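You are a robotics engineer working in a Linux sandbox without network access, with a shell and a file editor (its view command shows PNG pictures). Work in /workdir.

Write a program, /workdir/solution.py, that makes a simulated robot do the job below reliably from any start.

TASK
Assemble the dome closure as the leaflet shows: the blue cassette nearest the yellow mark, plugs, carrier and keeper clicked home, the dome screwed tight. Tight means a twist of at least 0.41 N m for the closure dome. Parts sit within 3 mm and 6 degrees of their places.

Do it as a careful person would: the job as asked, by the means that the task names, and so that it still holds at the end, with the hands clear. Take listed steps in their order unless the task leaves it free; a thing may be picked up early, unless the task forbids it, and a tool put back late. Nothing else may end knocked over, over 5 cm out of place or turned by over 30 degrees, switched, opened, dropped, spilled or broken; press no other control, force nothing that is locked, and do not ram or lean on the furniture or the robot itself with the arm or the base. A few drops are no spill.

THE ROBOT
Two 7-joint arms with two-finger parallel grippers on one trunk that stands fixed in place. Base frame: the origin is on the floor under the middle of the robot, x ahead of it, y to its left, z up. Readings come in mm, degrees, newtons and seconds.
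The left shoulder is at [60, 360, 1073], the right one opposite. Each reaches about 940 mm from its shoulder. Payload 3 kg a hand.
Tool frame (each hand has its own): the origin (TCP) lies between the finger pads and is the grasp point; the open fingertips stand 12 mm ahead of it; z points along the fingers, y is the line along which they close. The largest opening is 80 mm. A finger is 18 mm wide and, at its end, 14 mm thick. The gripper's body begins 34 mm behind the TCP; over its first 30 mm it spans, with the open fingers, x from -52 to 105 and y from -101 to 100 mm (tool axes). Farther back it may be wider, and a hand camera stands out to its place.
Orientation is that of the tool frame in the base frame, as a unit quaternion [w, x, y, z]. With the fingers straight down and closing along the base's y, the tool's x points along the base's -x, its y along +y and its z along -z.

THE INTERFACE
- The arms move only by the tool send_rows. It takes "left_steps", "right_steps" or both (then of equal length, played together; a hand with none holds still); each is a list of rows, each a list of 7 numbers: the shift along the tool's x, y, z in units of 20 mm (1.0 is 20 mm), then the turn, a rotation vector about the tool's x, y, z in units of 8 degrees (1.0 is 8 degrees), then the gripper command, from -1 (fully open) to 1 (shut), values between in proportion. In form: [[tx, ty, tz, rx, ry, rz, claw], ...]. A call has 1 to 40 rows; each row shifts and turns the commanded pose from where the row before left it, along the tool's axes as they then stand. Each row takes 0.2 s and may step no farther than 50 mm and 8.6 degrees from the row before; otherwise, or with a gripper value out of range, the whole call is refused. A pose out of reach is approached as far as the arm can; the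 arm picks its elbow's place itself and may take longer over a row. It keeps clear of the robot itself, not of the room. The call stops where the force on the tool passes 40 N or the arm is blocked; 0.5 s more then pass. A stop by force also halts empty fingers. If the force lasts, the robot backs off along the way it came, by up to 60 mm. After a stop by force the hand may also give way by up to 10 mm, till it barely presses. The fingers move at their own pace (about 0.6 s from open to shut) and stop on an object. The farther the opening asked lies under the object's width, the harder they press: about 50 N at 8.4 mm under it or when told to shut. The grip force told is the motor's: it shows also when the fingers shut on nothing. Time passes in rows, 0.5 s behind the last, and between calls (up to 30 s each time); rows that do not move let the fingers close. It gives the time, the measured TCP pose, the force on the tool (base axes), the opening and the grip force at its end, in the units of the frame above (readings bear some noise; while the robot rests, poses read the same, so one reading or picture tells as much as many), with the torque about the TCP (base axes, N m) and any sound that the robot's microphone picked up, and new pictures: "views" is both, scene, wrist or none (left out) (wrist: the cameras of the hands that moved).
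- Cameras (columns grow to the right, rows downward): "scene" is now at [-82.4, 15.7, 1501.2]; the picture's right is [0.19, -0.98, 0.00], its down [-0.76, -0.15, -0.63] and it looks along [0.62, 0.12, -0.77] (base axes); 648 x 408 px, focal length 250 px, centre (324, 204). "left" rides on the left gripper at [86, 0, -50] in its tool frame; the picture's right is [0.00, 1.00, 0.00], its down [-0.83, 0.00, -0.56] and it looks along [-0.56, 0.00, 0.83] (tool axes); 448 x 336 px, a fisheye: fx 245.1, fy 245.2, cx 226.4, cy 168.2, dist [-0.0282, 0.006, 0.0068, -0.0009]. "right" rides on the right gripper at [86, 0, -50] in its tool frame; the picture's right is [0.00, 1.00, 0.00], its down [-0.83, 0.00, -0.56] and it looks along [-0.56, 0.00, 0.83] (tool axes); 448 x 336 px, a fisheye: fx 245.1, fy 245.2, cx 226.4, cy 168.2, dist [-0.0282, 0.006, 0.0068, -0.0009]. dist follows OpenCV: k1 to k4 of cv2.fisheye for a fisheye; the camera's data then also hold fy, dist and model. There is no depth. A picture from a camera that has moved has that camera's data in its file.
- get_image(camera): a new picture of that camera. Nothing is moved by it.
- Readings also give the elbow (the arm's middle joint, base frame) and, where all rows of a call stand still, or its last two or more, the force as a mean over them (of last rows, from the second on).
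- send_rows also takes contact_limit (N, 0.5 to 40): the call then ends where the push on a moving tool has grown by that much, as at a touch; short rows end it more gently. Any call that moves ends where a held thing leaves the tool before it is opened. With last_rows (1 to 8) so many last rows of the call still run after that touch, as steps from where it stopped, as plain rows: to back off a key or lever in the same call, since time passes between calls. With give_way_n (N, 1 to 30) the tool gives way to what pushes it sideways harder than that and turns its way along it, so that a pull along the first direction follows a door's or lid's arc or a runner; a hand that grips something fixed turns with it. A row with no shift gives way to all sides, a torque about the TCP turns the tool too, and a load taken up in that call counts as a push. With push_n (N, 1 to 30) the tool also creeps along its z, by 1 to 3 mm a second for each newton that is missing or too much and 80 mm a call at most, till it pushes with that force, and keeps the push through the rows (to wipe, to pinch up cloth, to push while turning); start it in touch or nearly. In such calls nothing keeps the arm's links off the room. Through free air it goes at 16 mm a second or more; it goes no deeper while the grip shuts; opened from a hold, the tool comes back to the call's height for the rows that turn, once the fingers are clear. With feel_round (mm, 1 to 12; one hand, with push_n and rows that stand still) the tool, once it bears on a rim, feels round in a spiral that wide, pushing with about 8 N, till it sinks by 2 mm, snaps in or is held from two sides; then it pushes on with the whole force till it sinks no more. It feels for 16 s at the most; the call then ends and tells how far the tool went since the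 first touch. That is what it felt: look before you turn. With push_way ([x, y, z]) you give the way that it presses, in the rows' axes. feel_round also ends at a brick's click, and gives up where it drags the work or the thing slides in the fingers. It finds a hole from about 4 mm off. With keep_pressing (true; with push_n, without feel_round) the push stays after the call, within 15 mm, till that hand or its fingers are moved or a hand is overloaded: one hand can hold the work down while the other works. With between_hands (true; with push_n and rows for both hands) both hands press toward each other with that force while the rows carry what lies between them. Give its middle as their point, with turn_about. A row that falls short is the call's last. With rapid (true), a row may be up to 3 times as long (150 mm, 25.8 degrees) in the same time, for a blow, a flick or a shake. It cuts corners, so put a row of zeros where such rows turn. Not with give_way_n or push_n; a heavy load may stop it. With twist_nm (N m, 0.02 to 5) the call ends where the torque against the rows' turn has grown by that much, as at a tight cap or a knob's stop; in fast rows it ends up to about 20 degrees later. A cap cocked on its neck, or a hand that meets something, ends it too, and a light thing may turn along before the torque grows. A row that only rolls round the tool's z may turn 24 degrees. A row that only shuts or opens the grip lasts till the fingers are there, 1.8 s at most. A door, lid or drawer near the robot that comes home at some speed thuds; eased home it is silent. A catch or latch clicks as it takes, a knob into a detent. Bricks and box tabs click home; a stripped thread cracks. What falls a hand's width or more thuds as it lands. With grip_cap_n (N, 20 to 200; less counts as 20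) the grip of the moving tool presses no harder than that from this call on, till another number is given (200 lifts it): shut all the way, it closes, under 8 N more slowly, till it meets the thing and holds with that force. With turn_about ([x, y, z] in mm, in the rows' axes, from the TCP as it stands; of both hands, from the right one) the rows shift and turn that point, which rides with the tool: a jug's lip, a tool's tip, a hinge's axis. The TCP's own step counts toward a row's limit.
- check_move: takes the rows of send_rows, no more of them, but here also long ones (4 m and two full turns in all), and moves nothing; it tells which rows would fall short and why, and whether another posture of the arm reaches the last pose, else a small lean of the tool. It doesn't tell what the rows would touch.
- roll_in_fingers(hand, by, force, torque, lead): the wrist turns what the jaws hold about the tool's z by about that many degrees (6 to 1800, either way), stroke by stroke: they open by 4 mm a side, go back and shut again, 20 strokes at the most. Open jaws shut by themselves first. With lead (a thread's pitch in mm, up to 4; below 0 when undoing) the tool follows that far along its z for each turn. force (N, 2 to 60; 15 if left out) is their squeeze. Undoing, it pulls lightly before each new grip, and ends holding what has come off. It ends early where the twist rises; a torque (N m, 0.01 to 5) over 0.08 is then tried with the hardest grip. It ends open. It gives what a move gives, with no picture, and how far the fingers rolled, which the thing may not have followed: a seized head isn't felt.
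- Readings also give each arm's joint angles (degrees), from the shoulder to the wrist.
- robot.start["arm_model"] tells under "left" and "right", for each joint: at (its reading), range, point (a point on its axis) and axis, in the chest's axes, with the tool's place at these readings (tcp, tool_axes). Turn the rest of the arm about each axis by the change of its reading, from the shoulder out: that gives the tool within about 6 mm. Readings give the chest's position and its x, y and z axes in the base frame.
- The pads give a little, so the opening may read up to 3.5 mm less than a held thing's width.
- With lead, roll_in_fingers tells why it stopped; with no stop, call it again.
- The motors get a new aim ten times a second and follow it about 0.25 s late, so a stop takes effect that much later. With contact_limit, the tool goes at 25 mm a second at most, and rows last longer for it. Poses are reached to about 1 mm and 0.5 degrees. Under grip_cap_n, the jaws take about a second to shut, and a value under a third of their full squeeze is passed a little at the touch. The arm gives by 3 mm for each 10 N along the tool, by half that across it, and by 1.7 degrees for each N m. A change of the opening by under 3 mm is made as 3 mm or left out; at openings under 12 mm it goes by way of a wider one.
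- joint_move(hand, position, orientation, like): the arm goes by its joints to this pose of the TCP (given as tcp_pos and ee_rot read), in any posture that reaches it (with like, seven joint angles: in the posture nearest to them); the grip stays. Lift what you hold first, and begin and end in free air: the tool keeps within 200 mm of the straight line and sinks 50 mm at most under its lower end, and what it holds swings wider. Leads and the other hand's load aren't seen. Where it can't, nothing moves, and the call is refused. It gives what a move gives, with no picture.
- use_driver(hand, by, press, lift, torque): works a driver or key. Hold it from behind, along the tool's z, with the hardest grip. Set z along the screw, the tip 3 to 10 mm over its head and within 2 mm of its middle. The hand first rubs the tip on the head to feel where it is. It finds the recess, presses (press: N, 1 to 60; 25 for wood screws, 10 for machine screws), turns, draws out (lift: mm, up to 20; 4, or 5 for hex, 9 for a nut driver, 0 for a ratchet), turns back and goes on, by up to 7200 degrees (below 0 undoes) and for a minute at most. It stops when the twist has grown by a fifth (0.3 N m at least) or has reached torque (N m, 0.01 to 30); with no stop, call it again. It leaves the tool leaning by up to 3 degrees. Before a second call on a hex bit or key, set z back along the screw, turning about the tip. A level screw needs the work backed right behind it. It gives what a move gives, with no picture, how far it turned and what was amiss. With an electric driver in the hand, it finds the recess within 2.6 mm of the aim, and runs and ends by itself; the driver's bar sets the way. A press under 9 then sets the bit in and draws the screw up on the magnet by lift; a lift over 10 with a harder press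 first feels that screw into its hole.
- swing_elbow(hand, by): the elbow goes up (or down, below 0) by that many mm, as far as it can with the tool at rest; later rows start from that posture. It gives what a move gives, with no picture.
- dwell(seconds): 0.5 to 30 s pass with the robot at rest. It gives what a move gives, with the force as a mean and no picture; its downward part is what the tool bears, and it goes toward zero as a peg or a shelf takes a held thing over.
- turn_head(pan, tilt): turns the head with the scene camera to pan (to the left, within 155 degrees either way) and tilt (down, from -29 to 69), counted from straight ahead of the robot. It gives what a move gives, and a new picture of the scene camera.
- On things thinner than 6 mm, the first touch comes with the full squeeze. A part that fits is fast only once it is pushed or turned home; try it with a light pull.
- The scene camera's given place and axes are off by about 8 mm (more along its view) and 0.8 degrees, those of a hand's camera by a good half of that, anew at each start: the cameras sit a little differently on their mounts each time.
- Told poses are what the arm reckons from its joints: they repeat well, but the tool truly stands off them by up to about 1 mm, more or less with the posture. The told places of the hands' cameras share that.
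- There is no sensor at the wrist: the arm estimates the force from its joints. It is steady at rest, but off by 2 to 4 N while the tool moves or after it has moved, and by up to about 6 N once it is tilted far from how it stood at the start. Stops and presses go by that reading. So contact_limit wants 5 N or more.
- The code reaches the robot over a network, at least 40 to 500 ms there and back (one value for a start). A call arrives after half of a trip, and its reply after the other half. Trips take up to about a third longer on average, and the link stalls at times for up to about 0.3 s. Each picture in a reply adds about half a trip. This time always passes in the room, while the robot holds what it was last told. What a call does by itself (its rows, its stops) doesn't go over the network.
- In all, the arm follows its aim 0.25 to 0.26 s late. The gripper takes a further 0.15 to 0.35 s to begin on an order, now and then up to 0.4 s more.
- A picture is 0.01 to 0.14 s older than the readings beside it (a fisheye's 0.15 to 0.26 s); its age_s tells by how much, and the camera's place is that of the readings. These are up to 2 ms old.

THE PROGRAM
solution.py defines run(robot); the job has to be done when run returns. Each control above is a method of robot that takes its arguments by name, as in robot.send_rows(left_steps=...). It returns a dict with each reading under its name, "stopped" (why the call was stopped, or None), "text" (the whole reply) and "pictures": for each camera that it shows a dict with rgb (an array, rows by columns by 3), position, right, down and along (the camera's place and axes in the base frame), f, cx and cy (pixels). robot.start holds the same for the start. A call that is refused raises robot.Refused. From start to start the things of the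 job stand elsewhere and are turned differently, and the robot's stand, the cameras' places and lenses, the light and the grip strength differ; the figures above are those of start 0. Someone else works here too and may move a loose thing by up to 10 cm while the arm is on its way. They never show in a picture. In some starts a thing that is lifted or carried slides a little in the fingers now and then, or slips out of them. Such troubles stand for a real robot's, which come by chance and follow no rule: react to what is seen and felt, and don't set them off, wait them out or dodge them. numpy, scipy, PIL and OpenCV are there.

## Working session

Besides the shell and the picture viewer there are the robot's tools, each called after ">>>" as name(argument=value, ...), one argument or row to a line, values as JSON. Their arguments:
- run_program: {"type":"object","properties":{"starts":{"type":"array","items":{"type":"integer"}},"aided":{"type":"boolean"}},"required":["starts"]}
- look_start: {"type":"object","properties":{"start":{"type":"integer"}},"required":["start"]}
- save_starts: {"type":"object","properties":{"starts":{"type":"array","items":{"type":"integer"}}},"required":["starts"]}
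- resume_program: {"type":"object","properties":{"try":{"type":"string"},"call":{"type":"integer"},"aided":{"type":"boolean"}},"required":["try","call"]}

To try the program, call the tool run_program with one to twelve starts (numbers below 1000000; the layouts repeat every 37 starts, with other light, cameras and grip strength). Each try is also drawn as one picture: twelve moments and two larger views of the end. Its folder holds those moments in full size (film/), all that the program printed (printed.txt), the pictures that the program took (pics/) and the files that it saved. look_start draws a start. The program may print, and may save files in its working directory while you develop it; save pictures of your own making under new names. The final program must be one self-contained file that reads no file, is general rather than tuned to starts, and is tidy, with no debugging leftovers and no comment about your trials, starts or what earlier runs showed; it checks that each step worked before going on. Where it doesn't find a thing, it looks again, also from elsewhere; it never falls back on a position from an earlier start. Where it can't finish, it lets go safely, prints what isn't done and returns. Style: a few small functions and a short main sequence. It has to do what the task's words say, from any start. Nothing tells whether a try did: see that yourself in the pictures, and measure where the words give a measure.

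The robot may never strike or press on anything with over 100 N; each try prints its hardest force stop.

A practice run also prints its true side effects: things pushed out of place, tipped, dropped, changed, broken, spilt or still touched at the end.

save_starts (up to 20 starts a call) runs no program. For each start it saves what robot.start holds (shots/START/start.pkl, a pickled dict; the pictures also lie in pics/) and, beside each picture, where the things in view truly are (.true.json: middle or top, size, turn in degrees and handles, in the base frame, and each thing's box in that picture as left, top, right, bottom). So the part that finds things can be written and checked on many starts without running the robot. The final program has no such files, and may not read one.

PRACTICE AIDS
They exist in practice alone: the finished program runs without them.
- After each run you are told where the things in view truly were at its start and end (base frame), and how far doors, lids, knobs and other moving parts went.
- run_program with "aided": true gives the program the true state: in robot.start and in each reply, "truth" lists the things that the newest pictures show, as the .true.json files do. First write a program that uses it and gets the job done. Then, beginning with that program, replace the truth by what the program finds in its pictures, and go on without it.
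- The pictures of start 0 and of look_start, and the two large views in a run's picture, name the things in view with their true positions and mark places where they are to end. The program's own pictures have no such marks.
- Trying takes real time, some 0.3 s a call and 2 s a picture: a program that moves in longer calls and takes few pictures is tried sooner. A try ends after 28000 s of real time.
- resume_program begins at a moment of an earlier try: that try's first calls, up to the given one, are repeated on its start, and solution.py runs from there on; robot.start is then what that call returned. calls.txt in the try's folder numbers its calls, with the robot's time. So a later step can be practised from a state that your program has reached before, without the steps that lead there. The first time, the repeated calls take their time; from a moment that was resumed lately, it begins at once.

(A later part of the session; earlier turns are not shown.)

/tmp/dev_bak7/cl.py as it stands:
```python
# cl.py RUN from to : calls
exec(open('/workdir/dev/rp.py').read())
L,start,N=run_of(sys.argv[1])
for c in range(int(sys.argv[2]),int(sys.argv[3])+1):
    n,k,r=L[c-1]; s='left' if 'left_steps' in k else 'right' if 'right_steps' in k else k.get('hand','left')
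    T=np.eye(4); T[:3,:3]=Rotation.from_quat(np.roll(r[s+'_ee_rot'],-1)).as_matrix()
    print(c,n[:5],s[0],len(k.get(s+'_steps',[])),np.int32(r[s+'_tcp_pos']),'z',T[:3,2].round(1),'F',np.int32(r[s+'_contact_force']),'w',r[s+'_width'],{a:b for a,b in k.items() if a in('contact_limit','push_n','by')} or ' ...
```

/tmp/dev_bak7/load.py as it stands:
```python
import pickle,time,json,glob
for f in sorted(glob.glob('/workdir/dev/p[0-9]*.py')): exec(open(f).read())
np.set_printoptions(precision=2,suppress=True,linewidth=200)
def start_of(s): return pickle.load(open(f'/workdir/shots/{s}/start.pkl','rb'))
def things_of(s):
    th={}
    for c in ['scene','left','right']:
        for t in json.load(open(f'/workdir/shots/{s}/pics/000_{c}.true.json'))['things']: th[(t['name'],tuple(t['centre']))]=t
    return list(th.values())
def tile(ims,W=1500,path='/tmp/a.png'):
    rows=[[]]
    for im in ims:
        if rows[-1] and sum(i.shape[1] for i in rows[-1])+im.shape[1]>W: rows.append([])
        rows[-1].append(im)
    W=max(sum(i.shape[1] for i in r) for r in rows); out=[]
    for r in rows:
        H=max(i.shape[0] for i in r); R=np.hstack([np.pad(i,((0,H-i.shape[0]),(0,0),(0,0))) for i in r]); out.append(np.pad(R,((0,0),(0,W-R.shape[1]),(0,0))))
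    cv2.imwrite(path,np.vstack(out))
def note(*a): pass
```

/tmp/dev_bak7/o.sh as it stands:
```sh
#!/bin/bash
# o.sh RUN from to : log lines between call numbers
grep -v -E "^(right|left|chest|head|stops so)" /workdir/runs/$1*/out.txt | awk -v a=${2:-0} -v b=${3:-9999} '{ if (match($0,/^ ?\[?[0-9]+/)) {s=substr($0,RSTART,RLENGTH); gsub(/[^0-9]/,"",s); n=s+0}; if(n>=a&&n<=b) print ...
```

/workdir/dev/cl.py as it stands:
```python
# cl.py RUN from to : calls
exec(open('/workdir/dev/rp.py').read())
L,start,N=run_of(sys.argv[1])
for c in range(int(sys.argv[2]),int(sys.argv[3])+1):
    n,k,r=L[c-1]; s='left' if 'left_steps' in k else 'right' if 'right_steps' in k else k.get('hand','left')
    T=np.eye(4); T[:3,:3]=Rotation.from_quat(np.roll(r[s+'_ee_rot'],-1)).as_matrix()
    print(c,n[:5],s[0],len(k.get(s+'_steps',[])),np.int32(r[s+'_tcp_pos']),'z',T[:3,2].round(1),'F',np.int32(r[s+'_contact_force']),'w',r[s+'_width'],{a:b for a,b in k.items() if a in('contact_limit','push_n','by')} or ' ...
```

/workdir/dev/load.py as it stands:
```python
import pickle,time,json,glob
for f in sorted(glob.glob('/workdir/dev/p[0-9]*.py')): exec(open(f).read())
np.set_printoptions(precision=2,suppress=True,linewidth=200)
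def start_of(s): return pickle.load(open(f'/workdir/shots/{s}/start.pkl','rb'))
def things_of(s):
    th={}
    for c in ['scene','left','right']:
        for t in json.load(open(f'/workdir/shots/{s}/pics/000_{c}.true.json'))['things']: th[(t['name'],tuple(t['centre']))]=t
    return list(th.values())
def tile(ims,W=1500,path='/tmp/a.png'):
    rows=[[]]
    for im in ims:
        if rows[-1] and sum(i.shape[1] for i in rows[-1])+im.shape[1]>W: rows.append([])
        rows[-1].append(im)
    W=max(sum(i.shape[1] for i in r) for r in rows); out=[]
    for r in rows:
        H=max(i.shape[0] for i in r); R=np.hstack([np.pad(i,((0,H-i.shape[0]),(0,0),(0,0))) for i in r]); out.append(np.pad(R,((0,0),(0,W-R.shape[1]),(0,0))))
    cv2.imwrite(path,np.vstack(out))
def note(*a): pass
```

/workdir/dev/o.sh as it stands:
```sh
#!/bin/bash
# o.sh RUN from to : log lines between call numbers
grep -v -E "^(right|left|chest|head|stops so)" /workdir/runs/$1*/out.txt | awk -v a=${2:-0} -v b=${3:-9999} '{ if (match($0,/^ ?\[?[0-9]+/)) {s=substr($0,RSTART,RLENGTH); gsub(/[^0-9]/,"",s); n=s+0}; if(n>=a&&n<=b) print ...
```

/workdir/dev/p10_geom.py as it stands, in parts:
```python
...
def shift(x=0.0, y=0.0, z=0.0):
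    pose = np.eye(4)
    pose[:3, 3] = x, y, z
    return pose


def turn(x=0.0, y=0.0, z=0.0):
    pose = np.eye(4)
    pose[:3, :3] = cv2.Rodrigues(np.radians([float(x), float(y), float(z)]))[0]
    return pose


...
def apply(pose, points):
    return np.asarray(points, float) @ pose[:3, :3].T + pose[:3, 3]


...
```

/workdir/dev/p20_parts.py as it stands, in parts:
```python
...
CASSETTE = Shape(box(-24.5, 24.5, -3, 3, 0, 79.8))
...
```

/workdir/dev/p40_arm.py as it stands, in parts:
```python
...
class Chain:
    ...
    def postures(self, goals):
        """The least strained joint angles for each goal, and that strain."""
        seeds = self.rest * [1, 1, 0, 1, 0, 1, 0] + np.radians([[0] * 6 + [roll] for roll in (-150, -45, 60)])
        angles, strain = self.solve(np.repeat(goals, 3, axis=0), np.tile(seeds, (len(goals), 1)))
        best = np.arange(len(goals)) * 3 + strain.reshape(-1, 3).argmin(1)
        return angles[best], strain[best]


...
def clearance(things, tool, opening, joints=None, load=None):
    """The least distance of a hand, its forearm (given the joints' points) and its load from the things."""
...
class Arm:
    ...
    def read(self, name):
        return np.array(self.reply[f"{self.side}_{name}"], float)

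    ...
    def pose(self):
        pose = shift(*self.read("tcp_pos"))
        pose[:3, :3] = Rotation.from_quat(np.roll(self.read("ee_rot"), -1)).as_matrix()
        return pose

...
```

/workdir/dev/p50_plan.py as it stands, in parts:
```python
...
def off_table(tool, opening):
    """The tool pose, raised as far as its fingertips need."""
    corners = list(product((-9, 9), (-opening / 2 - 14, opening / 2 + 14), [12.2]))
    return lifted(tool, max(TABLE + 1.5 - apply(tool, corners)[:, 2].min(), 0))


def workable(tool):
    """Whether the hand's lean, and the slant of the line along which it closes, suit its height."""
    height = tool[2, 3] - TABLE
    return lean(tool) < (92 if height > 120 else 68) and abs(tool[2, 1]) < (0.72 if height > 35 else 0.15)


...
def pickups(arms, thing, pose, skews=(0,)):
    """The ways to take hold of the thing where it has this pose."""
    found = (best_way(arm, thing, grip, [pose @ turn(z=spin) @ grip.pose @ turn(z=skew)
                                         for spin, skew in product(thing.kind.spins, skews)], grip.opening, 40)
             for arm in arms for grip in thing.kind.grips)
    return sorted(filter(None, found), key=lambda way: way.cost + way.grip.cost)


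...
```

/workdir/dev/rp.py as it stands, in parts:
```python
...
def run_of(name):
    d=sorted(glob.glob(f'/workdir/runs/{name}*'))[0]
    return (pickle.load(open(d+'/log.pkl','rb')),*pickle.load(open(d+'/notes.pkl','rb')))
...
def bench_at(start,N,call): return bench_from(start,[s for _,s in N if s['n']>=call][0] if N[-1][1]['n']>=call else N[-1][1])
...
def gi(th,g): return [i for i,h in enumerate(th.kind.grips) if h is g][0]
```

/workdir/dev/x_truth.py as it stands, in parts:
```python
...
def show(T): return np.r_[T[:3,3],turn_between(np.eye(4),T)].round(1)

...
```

>>> run_program(
  starts=[39,40,43,52,53,55,56,57,58,59],
  aided=true,
)

```text
start 39: the program ran to its end; ended at 1283 s after 669 calls; force stops 0; side effects: none; picture: runs/034_start39/film.png
truly, at the start (base frame, mm): closure base middle [638.0, 127.0, 766.0], turned 46.0 degrees; blue splice cassette middle [504.0, 241.0, 788.0], turned -70.0 degrees; orange splice cassette middle [543.0, 256.0, 788.0], turned -70.0 degrees; green splice cassette middle [465.0, 227.0, 788.0], turned -70.0 degrees; sealing ring middle [776.0, -186.0, 744.0], turned -79.0 degrees; port plug middle [530.0, -64.0, 748.0], turned -115.0 degrees; port plug middle [465.0, 124.0, 748.0], turned 119.0 degrees; cassette carrier middle [634.0, -59.0, 755.0], turned 17.0 degrees; cassette keeper middle [769.0, 122.0, 747.0], turned -105.0 degrees; closure dome middle [849.0, -20.0, 787.0], turned -33.0 degrees; slotted stand middle [504.0, 241.0, 753.0], turned -70.0 degrees
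truly, at the end (base frame, mm): closure base middle [511.0, -1.0, 766.0], turned 90.0 degrees; sealing ring middle [510.0, -1.0, 768.0], turned -66.0 degrees; closure dome middle [511.0, -1.0, 844.0], turned 95.0 degrees
first plug: stopped (right hand): the held thing left the tool; the commanded pose is now the measured one; tr
keeper: the keeper isn't where it was; trying again
The closure is assembled and its dome is tight.

start 40: the program ran to its end; ended at 880 s after 508 calls; force stops 1, the hardest at 41 N; side effects: none; picture: runs/034_start40/film.png
truly, at the start (base frame, mm): closure base middle [621.0, 102.0, 766.0], turned 89.0 degrees; blue splice cassette middle [443.0, 164.0, 788.0], turned -45.0 degrees; orange splice cassette middle [473.0, 194.0, 788.0], turned -45.0 degrees; green splice cassette middle [414.0, 134.0, 788.0], turned -45.0 degrees; sealing ring middle [715.0, -97.0, 744.0], turned 170.0 degrees; port plug middle [482.0, -9.0, 748.0], turned 143.0 degrees; port plug middle [529.0, 297.0, 748.0], turned 6.0 degrees; cassette carrier middle [356.0, 91.0, 755.0], turned 45.0 degrees; cassette keeper middle [616.0, -151.0, 747.0], turned -27.0 degrees; closure dome middle [818.0, -13.0, 787.0], turned 122.0 degrees; slotted stand middle [443.0, 164.0, 753.0], turned -45.0 degrees; leaflet middle [832.0, 289.0, 873.0], turned -45.0 degrees
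truly, at the end (base frame, mm): closure base middle [623.0, 102.0, 766.0], turned 88.0 degrees; sealing ring middle [623.0, 103.0, 768.0], turned -172.0 degrees; closure dome middle [623.0, 102.0, 844.0], turned 78.0 degrees
The closure is assembled and its dome is tight.

start 43: the program ran to its end; ended at 1068 s after 639 calls; force stops 0; side effects: none; picture: runs/034_start43/film.png
truly, at the start (base frame, mm): closure base middle [688.0, 65.0, 766.0], turned -48.0 degrees; blue splice cassette middle [512.0, 178.0, 788.0], turned -82.0 degrees; orange splice cassette middle [554.0, 184.0, 788.0], turned -82.0 degrees; green splice cassette middle [470.0, 173.0, 788.0], turned -82.0 degrees; sealing ring middle [671.0, -173.0, 744.0], turned -5.0 degrees; port plug middle [410.0, 132.0, 748.0], turned 98.0 degrees; port plug middle [902.0, -143.0, 748.0], turned 61.0 degrees; cassette carrier middle [580.0, -102.0, 755.0], turned 140.0 degrees; cassette keeper middle [538.0, 30.0, 747.0], turned 18.0 degrees; closure dome middle [866.0, -26.0, 787.0], turned -134.0 degrees; slotted stand middle [512.0, 178.0, 753.0], turned -82.0 degrees
truly, at the end (base frame, mm): closure base middle [533.0, -19.0, 766.0], turned -90.0 degrees; sealing ring middle [532.0, -19.0, 768.0], turned -20.0 degrees; closure dome middle [533.0, -19.0, 844.0], turned 37.0 degrees
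second plug: the second plug isn't seen in the fingers as it was taken; trying again
The closure is assembled and its dome is tight.

start 52: the program ran to its end; ended at 1216 s after 601 calls; force stops 0; side effects: none; picture: runs/034_start52/film.png
truly, at the start (base frame, mm): closure base middle [763.0, 75.0, 766.0], turned 141.0 degrees; blue splice cassette middle [625.0, 196.0, 788.0], turned -57.0 degrees; orange splice cassette middle [660.0, 219.0, 788.0], turned -57.0 degrees; green splice cassette middle [590.0, 173.0, 788.0], turned -57.0 degrees; sealing ring middle [827.0, -245.0, 744.0], turned -40.0 degrees; port plug middle [476.0, -74.0, 748.0], turned -38.0 degrees; port plug middle [563.0, -127.0, 748.0], turned 72.0 degrees; cassette carrier middle [449.0, 114.0, 755.0], turned 129.0 degrees; cassette keeper middle [735.0, -125.0, 747.0], turned 114.0 degrees; closure dome middle [923.0, -81.0, 787.0], turned 73.0 degrees; slotted stand middle [625.0, 196.0, 753.0], turned -57.0 degrees
truly, at the end (base frame, mm): closure base middle [508.0, 1.0, 766.0], turned 179.0 degrees; sealing ring middle [508.0, 0.0, 768.0], turned 57.0 degrees; closure dome middle [508.0, 1.0, 844.0], turned -55.0 degrees
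second plug: the second plug isn't where it was; trying again
dome: the base isn't where it was; trying again
The closure is assembled and its dome is tight.

start 53: the program ran to its end; ended at 1065 s after 608 calls; force stops 0; side effects: none; picture: runs/034_start53/film.png
truly, at the start (base frame, mm): closure base middle [542.0, 72.0, 766.0], turned -171.0 degrees; blue splice cassette middle [545.0, 219.0, 788.0], turned -71.0 degrees; orange splice cassette middle [585.0, 233.0, 788.0], turned -71.0 degrees; green splice cassette middle [505.0, 205.0, 788.0], turned -71.0 degrees; sealing ring middle [369.0, -199.0, 744.0], turned 35.0 degrees; port plug middle [395.0, 240.0, 748.0], turned 172.0 degrees; port plug middle [464.0, -52.0, 748.0], turned 168.0 degrees; cassette carrier middle [376.0, 172.0, 755.0], turned -65.0 degrees; cassette keeper middle [392.0, -52.0, 747.0], turned 142.0 degrees; closure dome middle [577.0, -169.0, 787.0], turned -4.0 degrees; slotted stand middle [545.0, 219.0, 753.0], turned -71.0 degrees; leaflet middle [800.0, 29.0, 873.0], turned -91.0 degrees
truly, at the end (base frame, mm): closure base middle [543.0, 71.0, 766.0], turned -170.0 degrees; sealing ring middle [542.0, 71.0, 768.0], turned -66.0 degrees; closure dome middle [543.0, 71.0, 844.0], turned -46.0 degrees
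ring: the ring isn't where it was; trying again
The closure is assembled and its dome is tight.

start 55: the program ran to its end; ended at 1129 s after 764 calls; force stops 0; side effects: none; picture: runs/034_start55/film.png
truly, at the start (base frame, mm): closure base middle [578.0, 95.0, 766.0], turned 162.0 degrees; blue splice cassette middle [589.0, 241.0, 788.0], turned -99.0 degrees; orange splice cassette middle [630.0, 234.0, 788.0], turned -99.0 degrees; green splice cassette middle [547.0, 247.0, 788.0], turned -99.0 degrees; sealing ring middle [545.0, -222.0, 744.0], turned 19.0 degrees; port plug middle [748.0, 170.0, 748.0], turned 31.0 degrees; port plug middle [446.0, 190.0, 748.0], turned -80.0 degrees; cassette carrier middle [732.0, 275.0, 755.0], turned 161.0 degrees; cassette keeper middle [531.0, -33.0, 747.0], turned 70.0 degrees; closure dome middle [744.0, -147.0, 787.0], turned -50.0 degrees; slotted stand middle [589.0, 241.0, 753.0], turned -99.0 degrees
truly, at the end (base frame, mm): closure base middle [578.0, 95.0, 766.0], turned 163.0 degrees; blue splice cassette middle [589.0, 241.0, 788.0], turned -99.0 degrees; orange splice cassette middle [637.0, -42.0, 743.0], turned -86.0 degrees; green splice cassette middle [574.0, 87.0, 834.0], turned 162.0 degrees; sealing ring middle [578.0, 95.0, 768.0], turned 173.0 degrees; port plug middle [569.0, 68.0, 795.0], turned 46.0 degrees; cassette carrier middle [578.0, 95.0, 818.0], turned -18.0 degrees; cassette keeper middle [531.0, -33.0, 747.0], turned 70.0 degrees; closure dome middle [744.0, -147.0, 787.0], turned -50.0 degrees
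orange cassette: stopped in row 5 (left hand): the held thing left the tool; the commanded pose is now the mea
orange cassette: the orange cassette doesn't go in; trying again
orange cassette: no way to take the orange cassette; trying again
orange cassette: no way to take the orange cassette; trying again
orange cassette: no way to take the orange cassette; trying again
orange cassette: no way to take the orange cassette; trying again
orange cassette: no way to take the orange cassette; trying again
orange cassette: no way to take the orange cassette; trying again
orange cassette: no way to take the orange cassette; trying again
orange cassette: no way to take the orange cassette; trying again
orange cassette: no way to take the orange cassette; trying again
orange cassette: no way to take the orange cassette; trying again
orange cassette: no way to take the orange cassette; trying again
orange cassette: no way to take the orange cassette; trying again
orange cassette: no way to take the orange cassette; trying again
Stopped: the orange cassette keeps failing. Not done: the orange cassette isn't set in, the blue cassette isn'

start 56: the program ran to its end; ended at 1663 s after 1031 calls; force stops 0; side effects: none; picture: runs/034_start56/film.png
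truly, at the start (base frame, mm): closure base middle [543.0, -271.0, 766.0], turned -74.0 degrees; blue splice cassette middle [586.0, -86.0, 788.0], turned -91.0 degrees; orange splice cassette middle [628.0, -87.0, 788.0], turned -91.0 degrees; green splice cassette middle [544.0, -85.0, 788.0], turned -91.0 degrees; sealing ring middle [417.0, -488.0, 744.0], turned 91.0 degrees; port plug middle [286.0, -288.0, 748.0], turned 51.0 degrees; port plug middle [598.0, -413.0, 748.0], turned 95.0 degrees; cassette carrier middle [360.0, -150.0, 755.0], turned -86.0 degrees; cassette keeper middle [304.0, -366.0, 747.0], turned -101.0 degrees; closure dome middle [582.0, -531.0, 787.0], turned 75.0 degrees; slotted stand middle [586.0, -86.0, 753.0], turned -91.0 degrees
truly, at the end (base frame, mm): closure base middle [543.0, -270.0, 766.0], turned -74.0 degrees; blue splice cassette middle [535.0, -273.0, 834.0], turned -74.0 degrees; orange splice cassette middle [543.0, -270.0, 834.0], turned -74.0 degrees; green splice cassette middle [552.0, -268.0, 834.0], turned -74.0 degrees; sealing ring middle [544.0, -271.0, 768.0], turned -119.0 degrees; port plug middle [515.0, -278.0, 795.0], turned 126.0 degrees; port plug middle [571.0, -263.0, 795.0], turned 129.0 degrees; cassette carrier middle [543.0, -270.0, 818.0], turned 106.0 degrees; cassette keeper middle [304.0, -366.0, 747.0], turned -101.0 degrees; closure dome middle [582.0, -531.0, 787.0], turned 75.0 degrees
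second plug: it found no way there; nothing moved; trying again
second plug: it found no way there; nothing moved; trying again
second plug: it found no way there; nothing moved; trying again
second plug: it found no way there; nothing moved; trying again
second plug: it found no way there; nothing moved; trying again
second plug: it found no way there; nothing moved; trying again
keeper: it found no way there; nothing moved; trying again
keeper: it found no way there; nothing moved; trying again
keeper: it found no way there; nothing moved; trying again
keeper: it found no way there; nothing moved; trying again
keeper: it found no way there; nothing moved; trying again
keeper: it found no way there; nothing moved; trying again
keeper: it found no way there; nothing moved; trying again
keeper: it found no way there; nothing moved; trying again
keeper: it found no way there; nothing moved; trying again
keeper: it found no way there; nothing moved; trying again
keeper: it found no way there; nothing moved; trying again
keeper: it found no way there; nothing moved; trying again
keeper: it found no way there; nothing moved; trying again
keeper: it found no way there; nothing moved; trying again
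keeper: it found no way there; nothing moved; trying again
Stopped: the keeper keeps failing. Not done: the keeper isn't set in, the dome isn't set in, the dome isn't sc

start 57: the program ran to its end; ended at 888 s after 516 calls; force stops 0; side effects: none; picture: runs/034_start57/film.png
truly, at the start (base frame, mm): closure base middle [641.0, 44.0, 766.0], turned 32.0 degrees; blue splice cassette middle [662.0, 215.0, 788.0], turned -87.0 degrees; orange splice cassette middle [704.0, 218.0, 788.0], turned -87.0 degrees; green splice cassette middle [621.0, 213.0, 788.0], turned -87.0 degrees; sealing ring middle [521.0, -267.0, 744.0], turned -28.0 degrees; port plug middle [568.0, -90.0, 748.0], turned 71.0 degrees; port plug middle [556.0, 242.0, 748.0], turned 90.0 degrees; cassette carrier middle [443.0, 125.0, 755.0], turned 146.0 degrees; cassette keeper middle [437.0, -78.0, 747.0], turned -26.0 degrees; closure dome middle [689.0, -167.0, 787.0], turned -152.0 degrees; slotted stand middle [662.0, 215.0, 753.0], turned -87.0 degrees
truly, at the end (base frame, mm): closure base middle [644.0, 44.0, 766.0], turned 33.0 degrees; sealing ring middle [644.0, 43.0, 768.0], turned 20.0 degrees; closure dome middle [644.0, 44.0, 844.0], turned -67.0 degrees
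The closure is assembled and its dome is tight.

start 58: the program ran to its end; ended at 892 s after 530 calls; force stops 0; side effects: none; picture: runs/034_start58/film.png
truly, at the start (base frame, mm): closure base middle [577.0, 5.0, 766.0], turned -90.0 degrees; blue splice cassette middle [614.0, 191.0, 788.0], turned -111.0 degrees; orange splice cassette middle [653.0, 177.0, 788.0], turned -111.0 degrees; green splice cassette middle [575.0, 206.0, 788.0], turned -111.0 degrees; sealing ring middle [550.0, -191.0, 744.0], turned 31.0 degrees; port plug middle [384.0, 148.0, 748.0], turned 106.0 degrees; port plug middle [465.0, 183.0, 748.0], turned 96.0 degrees; cassette carrier middle [699.0, -41.0, 755.0], turned -66.0 degrees; cassette keeper middle [410.0, 66.0, 747.0], turned 120.0 degrees; closure dome middle [707.0, -228.0, 787.0], turned 3.0 degrees; slotted stand middle [614.0, 191.0, 753.0], turned -111.0 degrees; leaflet middle [862.0, 22.0, 873.0], turned -90.0 degrees
truly, at the end (base frame, mm): closure base middle [579.0, 6.0, 766.0], turned -89.0 degrees; sealing ring middle [578.0, 6.0, 768.0], turned 98.0 degrees; closure dome middle [579.0, 6.0, 844.0], turned -39.0 degrees
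The closure is assembled and its dome is tight.

start 59: the program ran to its end; ended at 923 s after 522 calls; force stops 0; side effects: none; picture: runs/034_start59/film.png
truly, at the start (base frame, mm): closure base middle [549.0, 68.0, 766.0], turned 5.0 degrees; blue splice cassette middle [535.0, 217.0, 788.0], turned -62.0 degrees; orange splice cassette middle [572.0, 236.0, 788.0], turned -62.0 degrees; green splice cassette middle [498.0, 197.0, 788.0], turned -62.0 degrees; sealing ring middle [400.0, -188.0, 744.0], turned 71.0 degrees; port plug middle [370.0, 22.0, 748.0], turned -79.0 degrees; port plug middle [613.0, -228.0, 748.0], turned 108.0 degrees; cassette carrier middle [407.0, 189.0, 755.0], turned 96.0 degrees; cassette keeper middle [309.0, 58.0, 747.0], turned 49.0 degrees; closure dome middle [590.0, -96.0, 787.0], turned -13.0 degrees; slotted stand middle [535.0, 217.0, 753.0], turned -62.0 degrees; leaflet middle [812.0, 71.0, 873.0], turned -105.0 degrees
truly, at the end (base frame, mm): closure base middle [552.0, 68.0, 766.0], turned 4.0 degrees; sealing ring middle [551.0, 68.0, 768.0], turned 178.0 degrees; closure dome middle [552.0, 68.0, 844.0], turned -67.0 degrees
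The closure is assembled and its dome is tight.
```

```bash
cd /workdir/dev; export OMP_NUM_THREADS=1 OPENBLAS_NUM_THREADS=1; grep -n "orange" ../runs/034_start55/out.txt | head -3 | cut -c1-80; ./o.sh 034_start55 300 480 170 | grep -v -E "^ [0-9]+ base (tracked|found)" | head -75
```

```text
106: 347 PLAN orange cassette left [0] 0.7 direct
109:orange cassette: stopped in row 5 (left hand): the held thing left the tool;
113: 429 orange cassette found q0.55 n402 [-49.9 273.7   5.9  44.7   6.5 -15.7] 
 307 stand found q0.73 n591 [-0.8 1.3 -0.1 -0. 0. -0.2] E[-0. 0. -0.]
 307 PLAN green cassette left [1] 0.6 direct
 321 stand tracked q0.76 n419 [0.8 -0.7 -0. 0. -0. 0.1] E[1. -1. -0.]
 324 stand tracked q0.70 n317 [-0.2 -0.1 0. -0. -0. 0. ] E[0. -1. -0.]
 327 green cassette held q0.67 n115 [-0.2 0.1 -0.4 -0. -0.6 -0.1] E[1. 0. -1.]
 327 green cassette loose q0.80 n128 [0.6 -0. -0.9 0.1 -1.1 -0.1] E[1. -0. -0.]
 334 green cassette held q0.71 n115 [-0.2 0.1 -0.4 0. -0.8 -0. ] E[0. -2. -1.]
 334 green cassette loose q0.90 n129 [0.6 -0. -0.9 0.1 -1.2 -0. ] E[0. -1. -0.]
 336 green cassette held q0.68 n115 [-0.2 0.1 -0.4 -0. -0.8 -0. ] E[-0. -2. -1.]
 336 green cassette loose q0.86 n129 [0.6 -0. -0.9 0.1 -1.2 0. ] E[-0. -1. -0.]
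[338] in (0, 0) [573.2 80.4 868. ] F[0. 1. -0.] w48.5 touch 
 338 off [-0.5 0.4 -1.1 0.2 0.1 -0.3]
 341 green cassette seated q0.84 n64 [-0.2 -0.1 -1.7 0.1 -0.3 0. ] E[-0. -0. -1.]
 347 stand found q0.69 n612 [-0.4 0.4 -0. 0. -0. 0.1] E[1. -0. -0.]
 347 PLAN orange cassette left [0] 0.7 direct
 352 stand tracked q0.80 n397 [-0.4 -0.2 -0.1 0. 0. -0.1] E[1. -1. -0.]
 355 stand tracked q0.64 n345 [0.5 -0.1 0. 0. 0. 0.1] E[1. -1. -0.]
orange cassette: stopped in row 5 (left hand): the held thing left the tool; the commanded pose is now the measured one; trying again
[357] TROUBLE [622.6 235.4 857.9] F[0. 0. -0.] w38.9 the held thing left the tool; 
[357] TROUBLE [300.3 -459.7 1130.1] F[-2. 0. -1.] w79.9 
 429 orange cassette found q0.55 n402 [-49.9 273.7 5.9 44.7 6.5 -15.7] E[-2. -0. -0.]
 429 PLAN orange cassette left [0] 1.1 direct
 437 orange cassette tracked q0.55 n98 [1. 0.3 0. 0. 0. 0.3] E[-1. 0. -0.]
 440 orange cassette tracked q0.62 n98 [-0.1 -0.1 -0. 0. 0. 0.2] E[-1. -0. -0.]
 443 orange cassette held q0.47 n114 [-0. 0.2 0. 0.3 -0.2 -0.1] E[-1. 0. -0.]
 443 orange cassette loose q0.52 n115 [-0.1 0.2 1. 0.3 -0.1 -0.1] E[-1. 0. -1.]
 450 orange cassette held q0.52 n114 [-0.1 0.2 -0. 0.4 -0.3 -0.1] E[-0. -1. 0.]
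 450 orange cassette loose q0.56 n115 [-0.5 0.2 1.1 0.3 0.2 -0. ] E[-0. -1. -1.]
 452 orange cassette held q0.50 n114 [-0.1 0.2 -0. 0.3 -0.3 -0.1] E[0. -1. 0.]
 452 orange cassette loose q0.50 n115 [-0.6 0.2 0.8 0.3 0.5 -0.1] E[0. -1. -0.]
[454] in (0, 0) [579.6 100.4 925.7] F[-2. 0. 1.] w48.5 touch 
 454 off [-0.5 0.2 57. -0.1 0. 0.1]
 456 orange cassette held q0.50 n114 [-0.1 0.2 -0. 0.3 -0.3 -0.1] E[-0. -1. 0.]
 456 orange cassette loose q0.50 n115 [-1. 0.2 1.3 0.3 1.2 -0.1] E[-0. -1. -1.]
[458] in (1.5, 0) [579.3 99.9 925.4] F[-0. 2. 0.] w48.5 touch 
 458 off [-0.4 0.8 56.7 -0.1 0. 0.1]
 460 orange cassette held q0.50 n114 [-0.1 0.2 -0. 0.3 -0.2 -0.1] E[0. -2. 1.]
 460 orange cassette loose q0.50 n114 [0.6 0.2 -0.3 0.1 -1.9 -0. ] E[0. -2. 1.]
[462] in (-1.5, 0) [579.7 102.3 925.3] F[0. 1. -1.] w48.5 touch 
 462 off [-0.3 -1.7 56.6 -0.1 0.2 0.1]
 464 orange cassette held q0.52 n114 [-0.1 0.2 -0. 0.2 -0.3 -0.1] E[-0. -1. 0.]
 464 orange cassette loose q0.52 n115 [-0.4 0.2 1.2 0.3 0.3 -0.1] E[-0. -1. -1.]
[466] in (0, 1.3) [580.7 100.2 925.3] F[1. 2. 0.] w48.5 touch 
 466 off [-1.9 0.7 56.6 0.4 0.2 -0.4]
 468 orange cassette held q0.50 n113 [-0. 0.3 0. 0.3 -0.4 -0.1] E[0. -2. -0.]
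 468 orange cassette loose q0.53 n114 [0.8 0.2 -0.4 0.2 -2. -0. ] E[-0. -2. 0.]
[470] in (0, -1.3) [578.4 101.4 925.5] F[-0. 0. 2.] w48.5 touch 
 470 off [0.9 -0.4 56.8 -0.1 0. 0.1]
 472 orange cassette held q0.49 n113 [-0.1 0.3 -0. 0.3 -0.3 -0.1] E[0. -1. -0.]
 472 orange cassette loose q0.50 n115 [-0.4 0.2 1.1 0.3 0.1 -0.1] E[0. -1. -1.]
[474] in (3, 0) [578.6 98.5 925.3] F[-0. 2. 0.] w48.5 touch 
 474 off [-0.2 2.2 56.6 -0.2 0.1 -0. ]
 476 orange cassette held q0.51 n114 [-0. 0.2 -0. 0.3 -0.1 -0.1] E[0. -1. 0.]
 476 orange cassette loose q0.52 n114 [0.8 0.2 -0.4 0. -1.9 -0. ] E[0. -2. 1.]
[478] in (-3, 0) [580.2 103. 925.4] F[-2. 1. 1.] w48.5 touch 
 478 off [0. -1.8 56.7 0.4 -0.2 0. ]
 480 orange cassette held q0.51 n114 [-0. 0.2 -0. 0.2 0.1 -0.1] E[0. -2. -0.]
 480 orange cassette loose q0.52 n115 [-0.2 0.2 0.9 0.2 0.2 -0. ] E[0. -2. -1.]
orange cassette: the orange cassette doesn't go in; trying again
[480] TROUBLE [579.9 103.1 929. ] F[-1. 0. 1.] w48.5 
[480] TROUBLE [299.7 -460.5 1130. ] F[-1. 0. -2.] w79.9 
```

```bash
cd /workdir/dev; export OMP_NUM_THREADS=1 OPENBLAS_NUM_THREADS=1; ./o.sh 034_start56 0 400 170 | grep -E "PLAN|TROUBLE|again|CURVED" | head -30; grep -c CURVED ../runs/034*/out.txt
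```

```text
 133 PLAN ring right [0] 1.2 direct
 163 PLAN first plug right [5] 3.3 [417.6 -252.4 748. 100.8 41.8 -100.8]
 187 PLAN first plug left [0] 1.7 direct
second plug: it found no way there; nothing moved; trying again
[227] TROUBLE [366.4 -277.8 901.9] F[-2. -0. -1.] w25.3 
[227] TROUBLE [299.9 -459.8 1130.9] F[-1. 1. -1.] w80.1 
second plug: it found no way there; nothing moved; trying again
[252] TROUBLE [274.8 -146.2 977.6] F[-3. -1. -1.] w25.3 
[252] TROUBLE [299.9 -460.2 1129.9] F[-0. 1. -0.] w80.1 
 280 PLAN second plug left [8] 2.8 [417.6 -252.4 748. 100.8 41.8 -100.8]
second plug: it found no way there; nothing moved; trying again
[281] TROUBLE [287.1 -306.8 940.6] F[-3. -1. 0.] w80.1 
[281] TROUBLE [300.3 -460.2 1130.2] F[3. -1. -0.] w80.1 
 310 PLAN second plug left [3] 2.9 [417.6 -252.4 748. 100.8 41.8 -100.8]
second plug: it found no way there; nothing moved; trying again
[311] TROUBLE [295.9 -304.8 939.9] F[-2. -1. -1.] w80.1 
[311] TROUBLE [299.7 -460.3 1129.9] F[-0. 1. -2.] w80.1 
second plug: it found no way there; nothing moved; trying again
[336] TROUBLE [272.5 -138.6 977.8] F[-2. -1. 0.] w80.1 
[336] TROUBLE [300. -460. 1130.2] F[1. 2. -0.] w80.1 
 364 PLAN second plug left [9] 2.9 [417.6 -252.4 748. 100.8 41.8 -100.8]
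second plug: it found no way there; nothing moved; trying again
[365] TROUBLE [303.3 -297.6 940.5] F[-3. 0. 0.] w80.1 
[365] TROUBLE [300.4 -460.4 1130.2] F[-1. 0. -1.] w80.1 
 394 PLAN second plug left [9] 2.9 [417.6 -252.4 748. 100.8 41.8 -100.8]
../runs/034_start39/out.txt:0
../runs/034_start40/out.txt:0
../runs/034_start43/out.txt:0
../runs/034_start52/out.txt:0
../runs/034_start53/out.txt:0
../runs/034_start55/out.txt:0
../runs/034_start56/out.txt:0
../runs/034_start57/out.txt:0
../runs/034_start58/out.txt:0
../runs/034_start59/out.txt:1
```

```bash
cd /workdir/dev; export OMP_NUM_THREADS=1 OPENBLAS_NUM_THREADS=1; cat pv.py; python3 pv.py 034_start55 336 452 456 468; ./o.sh 034_start55 328 342 170 | grep base;  ./o.sh 034_start55 355 453 170 | grep base; python3 cl.py 034_start55 444 454 j
```

```text
# pv.py RUN calls... : pictures with the believed things drawn in
exec(open('/workdir/dev/rp.py').read())
L,start,N=run_of(sys.argv[1]); ims=[]
for c in map(int,sys.argv[2:]):
    b=bench_at(start,N,c); v,a=view_at(b,L,c); im=cv2.resize(v.lens['rgb'][...,::-1].copy(),None,fx=1.5,fy=1.5,interpolation=cv2.INTER_CUBIC); im=(255*(im/255.)**0.75).astype(np.uint8)
    for t in b.things:
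        if t.pose is not None and t is not b.leaflet:
            for p in v.toward(t).edges(t.shape,t.pose)[1][::2]: cv2.circle(im,tuple(np.int32((p+.5)*1.5)),0,(0,255,0),-1)
    im=im[::-1,::-1].copy(); cv2.putText(im,str(c),(5,20),0,.7,(0,0,255),2); ims.append(im)
tile(ims,1400)
 334 base tracked q0.63 n1071 [-0.4 -1. -0. 0. 0. 0. ] E[-0. 0. 0.]
 336 base tracked q0.68 n1031 [-0. 0. -0. 0. 0. 0.] E[-0. 0. 0.]
 381 base found q0.57 n957 [0.3 -0.4 -0. 0. 0. 0.1] E[-0. -0. 0.]
 450 base tracked q0.71 n801 [-0.3 0.2 -0. 0. 0. 0.2] E[-0. 0. 0.]
 452 base tracked q0.70 n789 [-0. 0.2 -0. 0. 0. -0.1] E[-0. 0. 0.]
444 send_ l 2 [634 231 897] z [-0. -0. -1.] F [-1 -1 -2] w 48.5    [ -18   23   31  118  -18   42 -171]
445 joint l 0 [616 188 923] z [-0.  0. -1.] F [ 0  0 -1] w 48.5    [  -6   18   24  118  -10   45 -143]
446 joint l 0 [598 143 949] z [-0.  0. -1.] F [-1  2  0] w 48.5    [  19   14    2  118   -1   48 -115]
447 joint l 0 [580 100 975] z [-0. -0. -1.] F [-1  1 -1] w 48.5    [ 24  11   1 118   0  50 -81]
448 send_ l 3 [579 100 944] z [ 0.  0. -1.] F [-1  0 -1] w 48.5 {'contact_limit': 12}   [ 24  14   1 119   0  46 -80]
449 send_ l 1 [579 100 944] z [ 0.  0. -1.] F [-1  0 -1] w 48.5 {'contact_limit': 8}   [ 24  14   1 119   0  46 -80]
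450 send_ l 1 [579 100 944] z [ 0.  0. -1.] F [-1  0 -1] w 48.5    [ 24  14   1 119   0  46 -80]
451 send_ l 4 [578 100 930] z [ 0.  0. -1.] F [-1  0  0] w 48.5 {'contact_limit': 8}   [ 24  15   1 120   0  44 -80]
452 send_ l 1 [579 100 930] z [ 0.  0. -1.] F [-1  0  0] w 48.5    [ 24  15   1 120   0  44 -80]
453 send_ l 1 [578 100 929] z [ 0.  0. -1.] F [-1  0  0] w 48.5    [ 24  15   1 120   0  44 -80]
454 send_ l 23 [579 100 925] z [ 0.  0. -1.] F [-2  0  1] w 48.5 {'contact_limit': 6} row 4 (left hand): the force on the tool changed by as much  [ 24  16   1 120  -1  43 -80]
```

View /tmp/a.png

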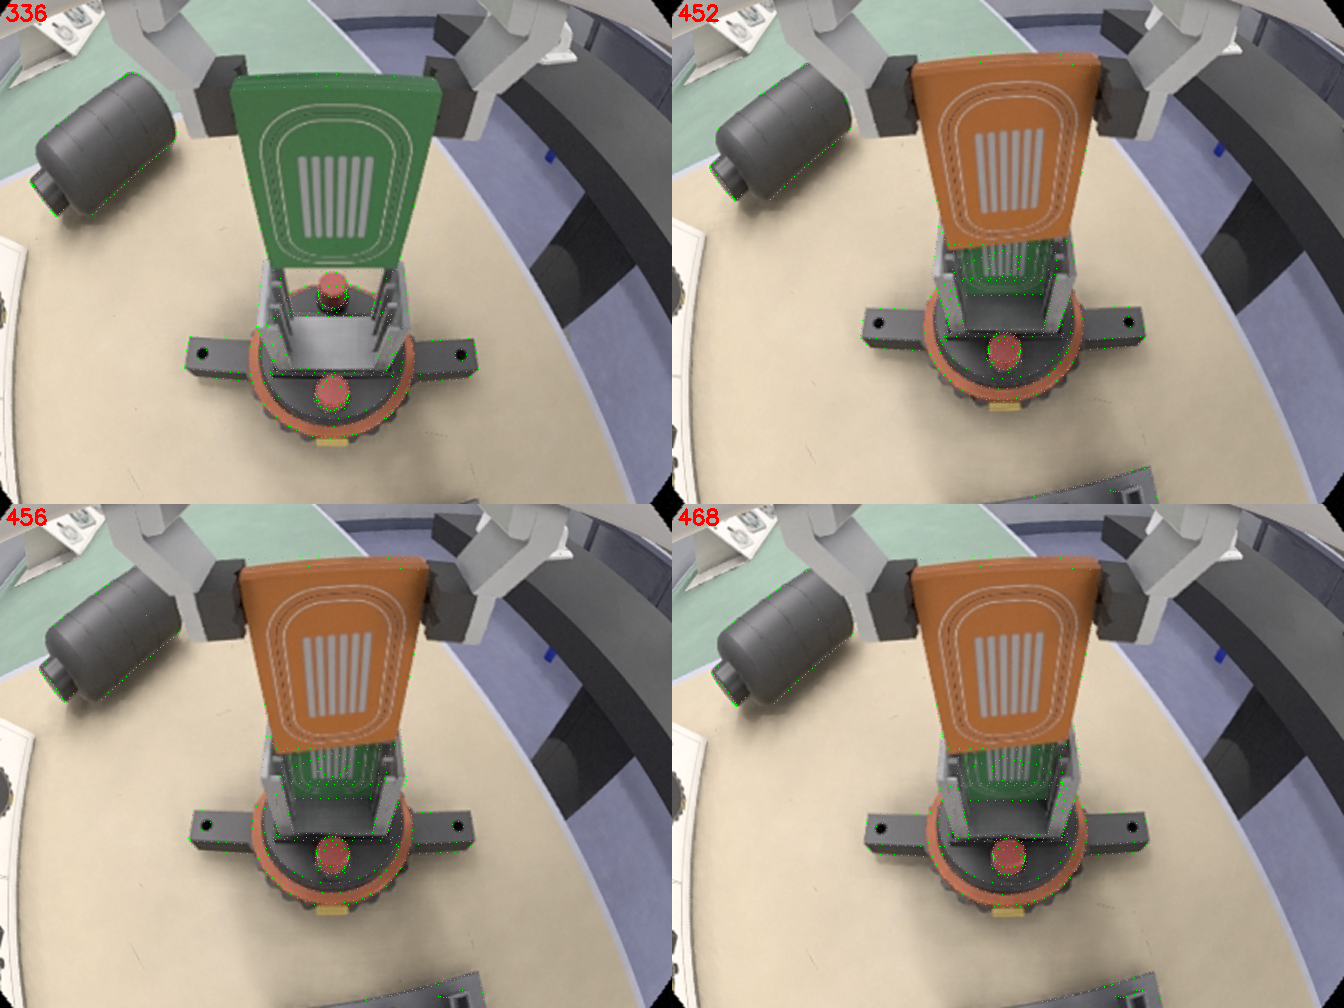

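```bash
cd /workdir/dev; export OMP_NUM_THREADS=1 OPENBLAS_NUM_THREADS=1; cat > v4.py <<'E'
exec(open('rp.py').read())
L,start,N=run_of('034_start55')
for rec,s in N:
    if isinstance(rec,tuple) and rec[0]=='orange cassette' and s['n']<460:
        p=rec[2][0]; t=rec[4][0]
        print(s['n'],rec[1],'yaw %.1f'%np.degrees(np.arctan2(p[1,0],p[0,0])),'z',p[:3,2].round(2),apply(p,CASSETTE.mid).round(1),'truth',t['centre'],t['yaw'],t['tilt'])
E
python3 v4.py; python3 pv.py 034_start55 437 440; ./o.sh 034_start55 357 430 170;  python3 cl.py 034_start55 357 430 | awk '{print $2}' | sort | uniq -c; ./o.sh 034_start55 480 560 170 | head
```

```text
429 found yaw 73.4 z [ 0. -0.  1.] [628.3 233.7 787.9] truth [630.0, 234.0, 788.0] -99.0 1
437 tracked yaw 73.7 z [0. 0. 1.] [629.3 234.  787.9] truth [630.0, 234.0, 788.0] -99.0 1
440 tracked yaw 73.9 z [0. 0. 1.] [629.3 233.9 787.9] truth [630.0, 234.0, 788.0] -99.0 1
443 held yaw 73.5 z [ 0. -0.  1.] [628.7 233.3 832.8] truth [630.0, 233.0, 833.0] -99.0 1
443   loose yaw 73.5 z [ 0. -0.  1.] [628.7 233.3 831.8] truth [630.0, 233.0, 833.0] -99.0 1
450 held yaw 162.5 z [0.01 0.   1.  ] [577.8  94.7 910.3] truth [578.0, 96.0, 910.0] -10.0 1
450   loose yaw 162.5 z [ 0.   -0.01  1.  ] [577.7  94.6 909.2] truth [578.0, 96.0, 910.0] -10.0 1
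452 held yaw 161.9 z [0. 0. 1.] [577.2  95.  896.3] truth [577.0, 96.0, 896.0] -11.0 1
452   loose yaw 161.9 z [ 0.   -0.01  1.  ] [577.2  94.9 895.5] truth [577.0, 96.0, 896.0] -11.0 1
456 held yaw 162.5 z [0.01 0.   1.  ] [577.6  94.6 895. ] truth [578.0, 96.0, 895.0] -10.0 1
456   loose yaw 162.5 z [-0.   -0.02  1.  ] [577.6  94.6 893.6] truth [578.0, 96.0, 895.0] -10.0 1
[357] TROUBLE [622.6 235.4 857.9] F[0. 0. -0.] w38.9 the held thing left the tool; 
[357] TROUBLE [300.3 -459.7 1130.1] F[-2. 0. -1.] w79.9 
 381 base found q0.57 n957 [0.3 -0.4 -0. 0. 0. 0.1] E[-0. -0. 0.]
 429 orange cassette found q0.55 n402 [-49.9 273.7 5.9 44.7 6.5 -15.7] E[-2. -0. -0.]
 429 PLAN orange cassette left [0] 1.1 direct
     36 joint
     38 send_
 480 orange cassette held q0.51 n114 [-0. 0.2 -0. 0.2 0.1 -0.1] E[0. -2. -0.]
 480 orange cassette loose q0.52 n115 [-0.2 0.2 0.9 0.2 0.2 -0. ] E[0. -2. -1.]
orange cassette: the orange cassette doesn't go in; trying again
[480] TROUBLE [579.9 103.1 929. ] F[-1. 0. 1.] w48.5 
[480] TROUBLE [299.7 -460.5 1130. ] F[-1. 0. -2.] w79.9 
 504 base found q0.66 n954 [0.6 -0.6 -0. -0. 0. 0.3] E[0. -0. 0.]
 510 orange cassette found q0.77 n171 [-1.4 0.3 0.9 -45. -4.1 1.7] E[0. -1. 0.]
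orange cassette: no way to take the orange cassette; trying again
[510] TROUBLE [640.1 -57.2 940.7] F[-1. 2. -2.] w79.9 
[510] TROUBLE [299.7 -460.5 1130. ] F[-1. 0. -2.] w79.9 
```

View /tmp/a.png

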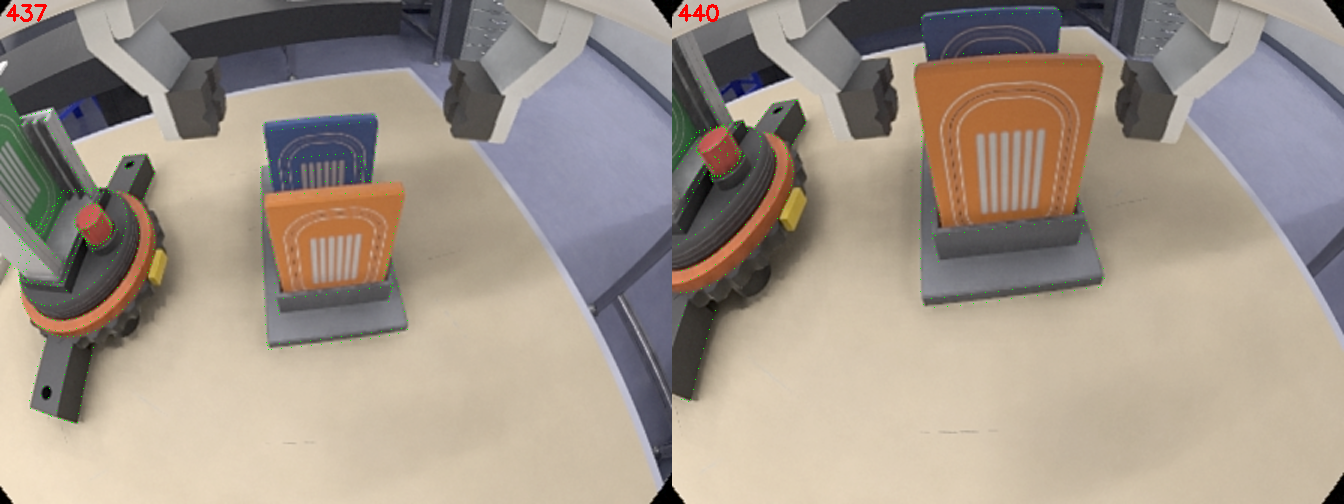

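```bash
cd /workdir/dev; export OMP_NUM_THREADS=1 OPENBLAS_NUM_THREADS=1; cat > v4.py <<'E'
exec(open('rp.py').read())
L,start,N=run_of('034_start55'); b=bench_at(start,N,511); c=b.T['orange cassette']
print(c.pose.round(2))
for arm in b.arms:
  for g in c.kind.grips:
    for s in (0,180):
        t=c.pose@turn(z=s)@g.pose
        if workable(t):
            t=off_table(t,g.opening); ang,st=arm.chain.postures(t[None])
            print(arm.side,gi(c,g),s,show(t),t[:3,2].round(2),t[:3,0].round(2),st,np.degrees(ang).round(),clearance(c.others,t,g.opening))
print(pickups(b.arms,c,c.pose))
for yaw in range(0,360,30):
    p=shift(*c.middle)@turn(z=yaw)@shift(*-c.middle)@c.pose
    print(yaw,p[:3,2].round(1),[(w.arm.side,round(w.cost,1)) for w in pickups(b.arms,c,p)])
E
python3 v4.py
```

```text
[[ -0.08  -0.    -1.   676.8 ]
 [  1.     0.    -0.08 -39.69]
 [  0.    -1.     0.   743.  ]
 [  0.     0.     0.     1.  ]]
left 2 0 [ 597.   -45.8  756.5 -164.7   -6.3  -68.2] [ 0.7   0.05 -0.71] [0.71 0.05 0.71] [0.12] [[ 39.  46.  -0. 103. -98.  29. -46.]] -0.45829941816668907
right 2 0 [ 597.   -45.8  756.5 -164.7   -6.3  -68.2] [ 0.7   0.05 -0.71] [0.71 0.05 0.71] [0.38] [[  30.   41.    0.  112. -128.   23.  -31.]] -0.45829941816668907
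[]
0 [-1.  -0.1  0. ] []
30 [-0.8 -0.6  0. ] [('left', np.float64(0.4)), ('right', np.float64(1.8))]
60 [-0.4 -0.9  0. ] []
90 [ 0.1 -1.   0. ] []
120 [ 0.6 -0.8  0. ] []
150 [ 0.9 -0.4  0. ] []
180 [1.  0.1 0. ] []
210 [0.8 0.6 0. ] []
240 [0.4 0.9 0. ] []
270 [-0.1  1.   0. ] []
300 [-0.6  0.8  0. ] []
330 [-0.9  0.4  0. ] []
```

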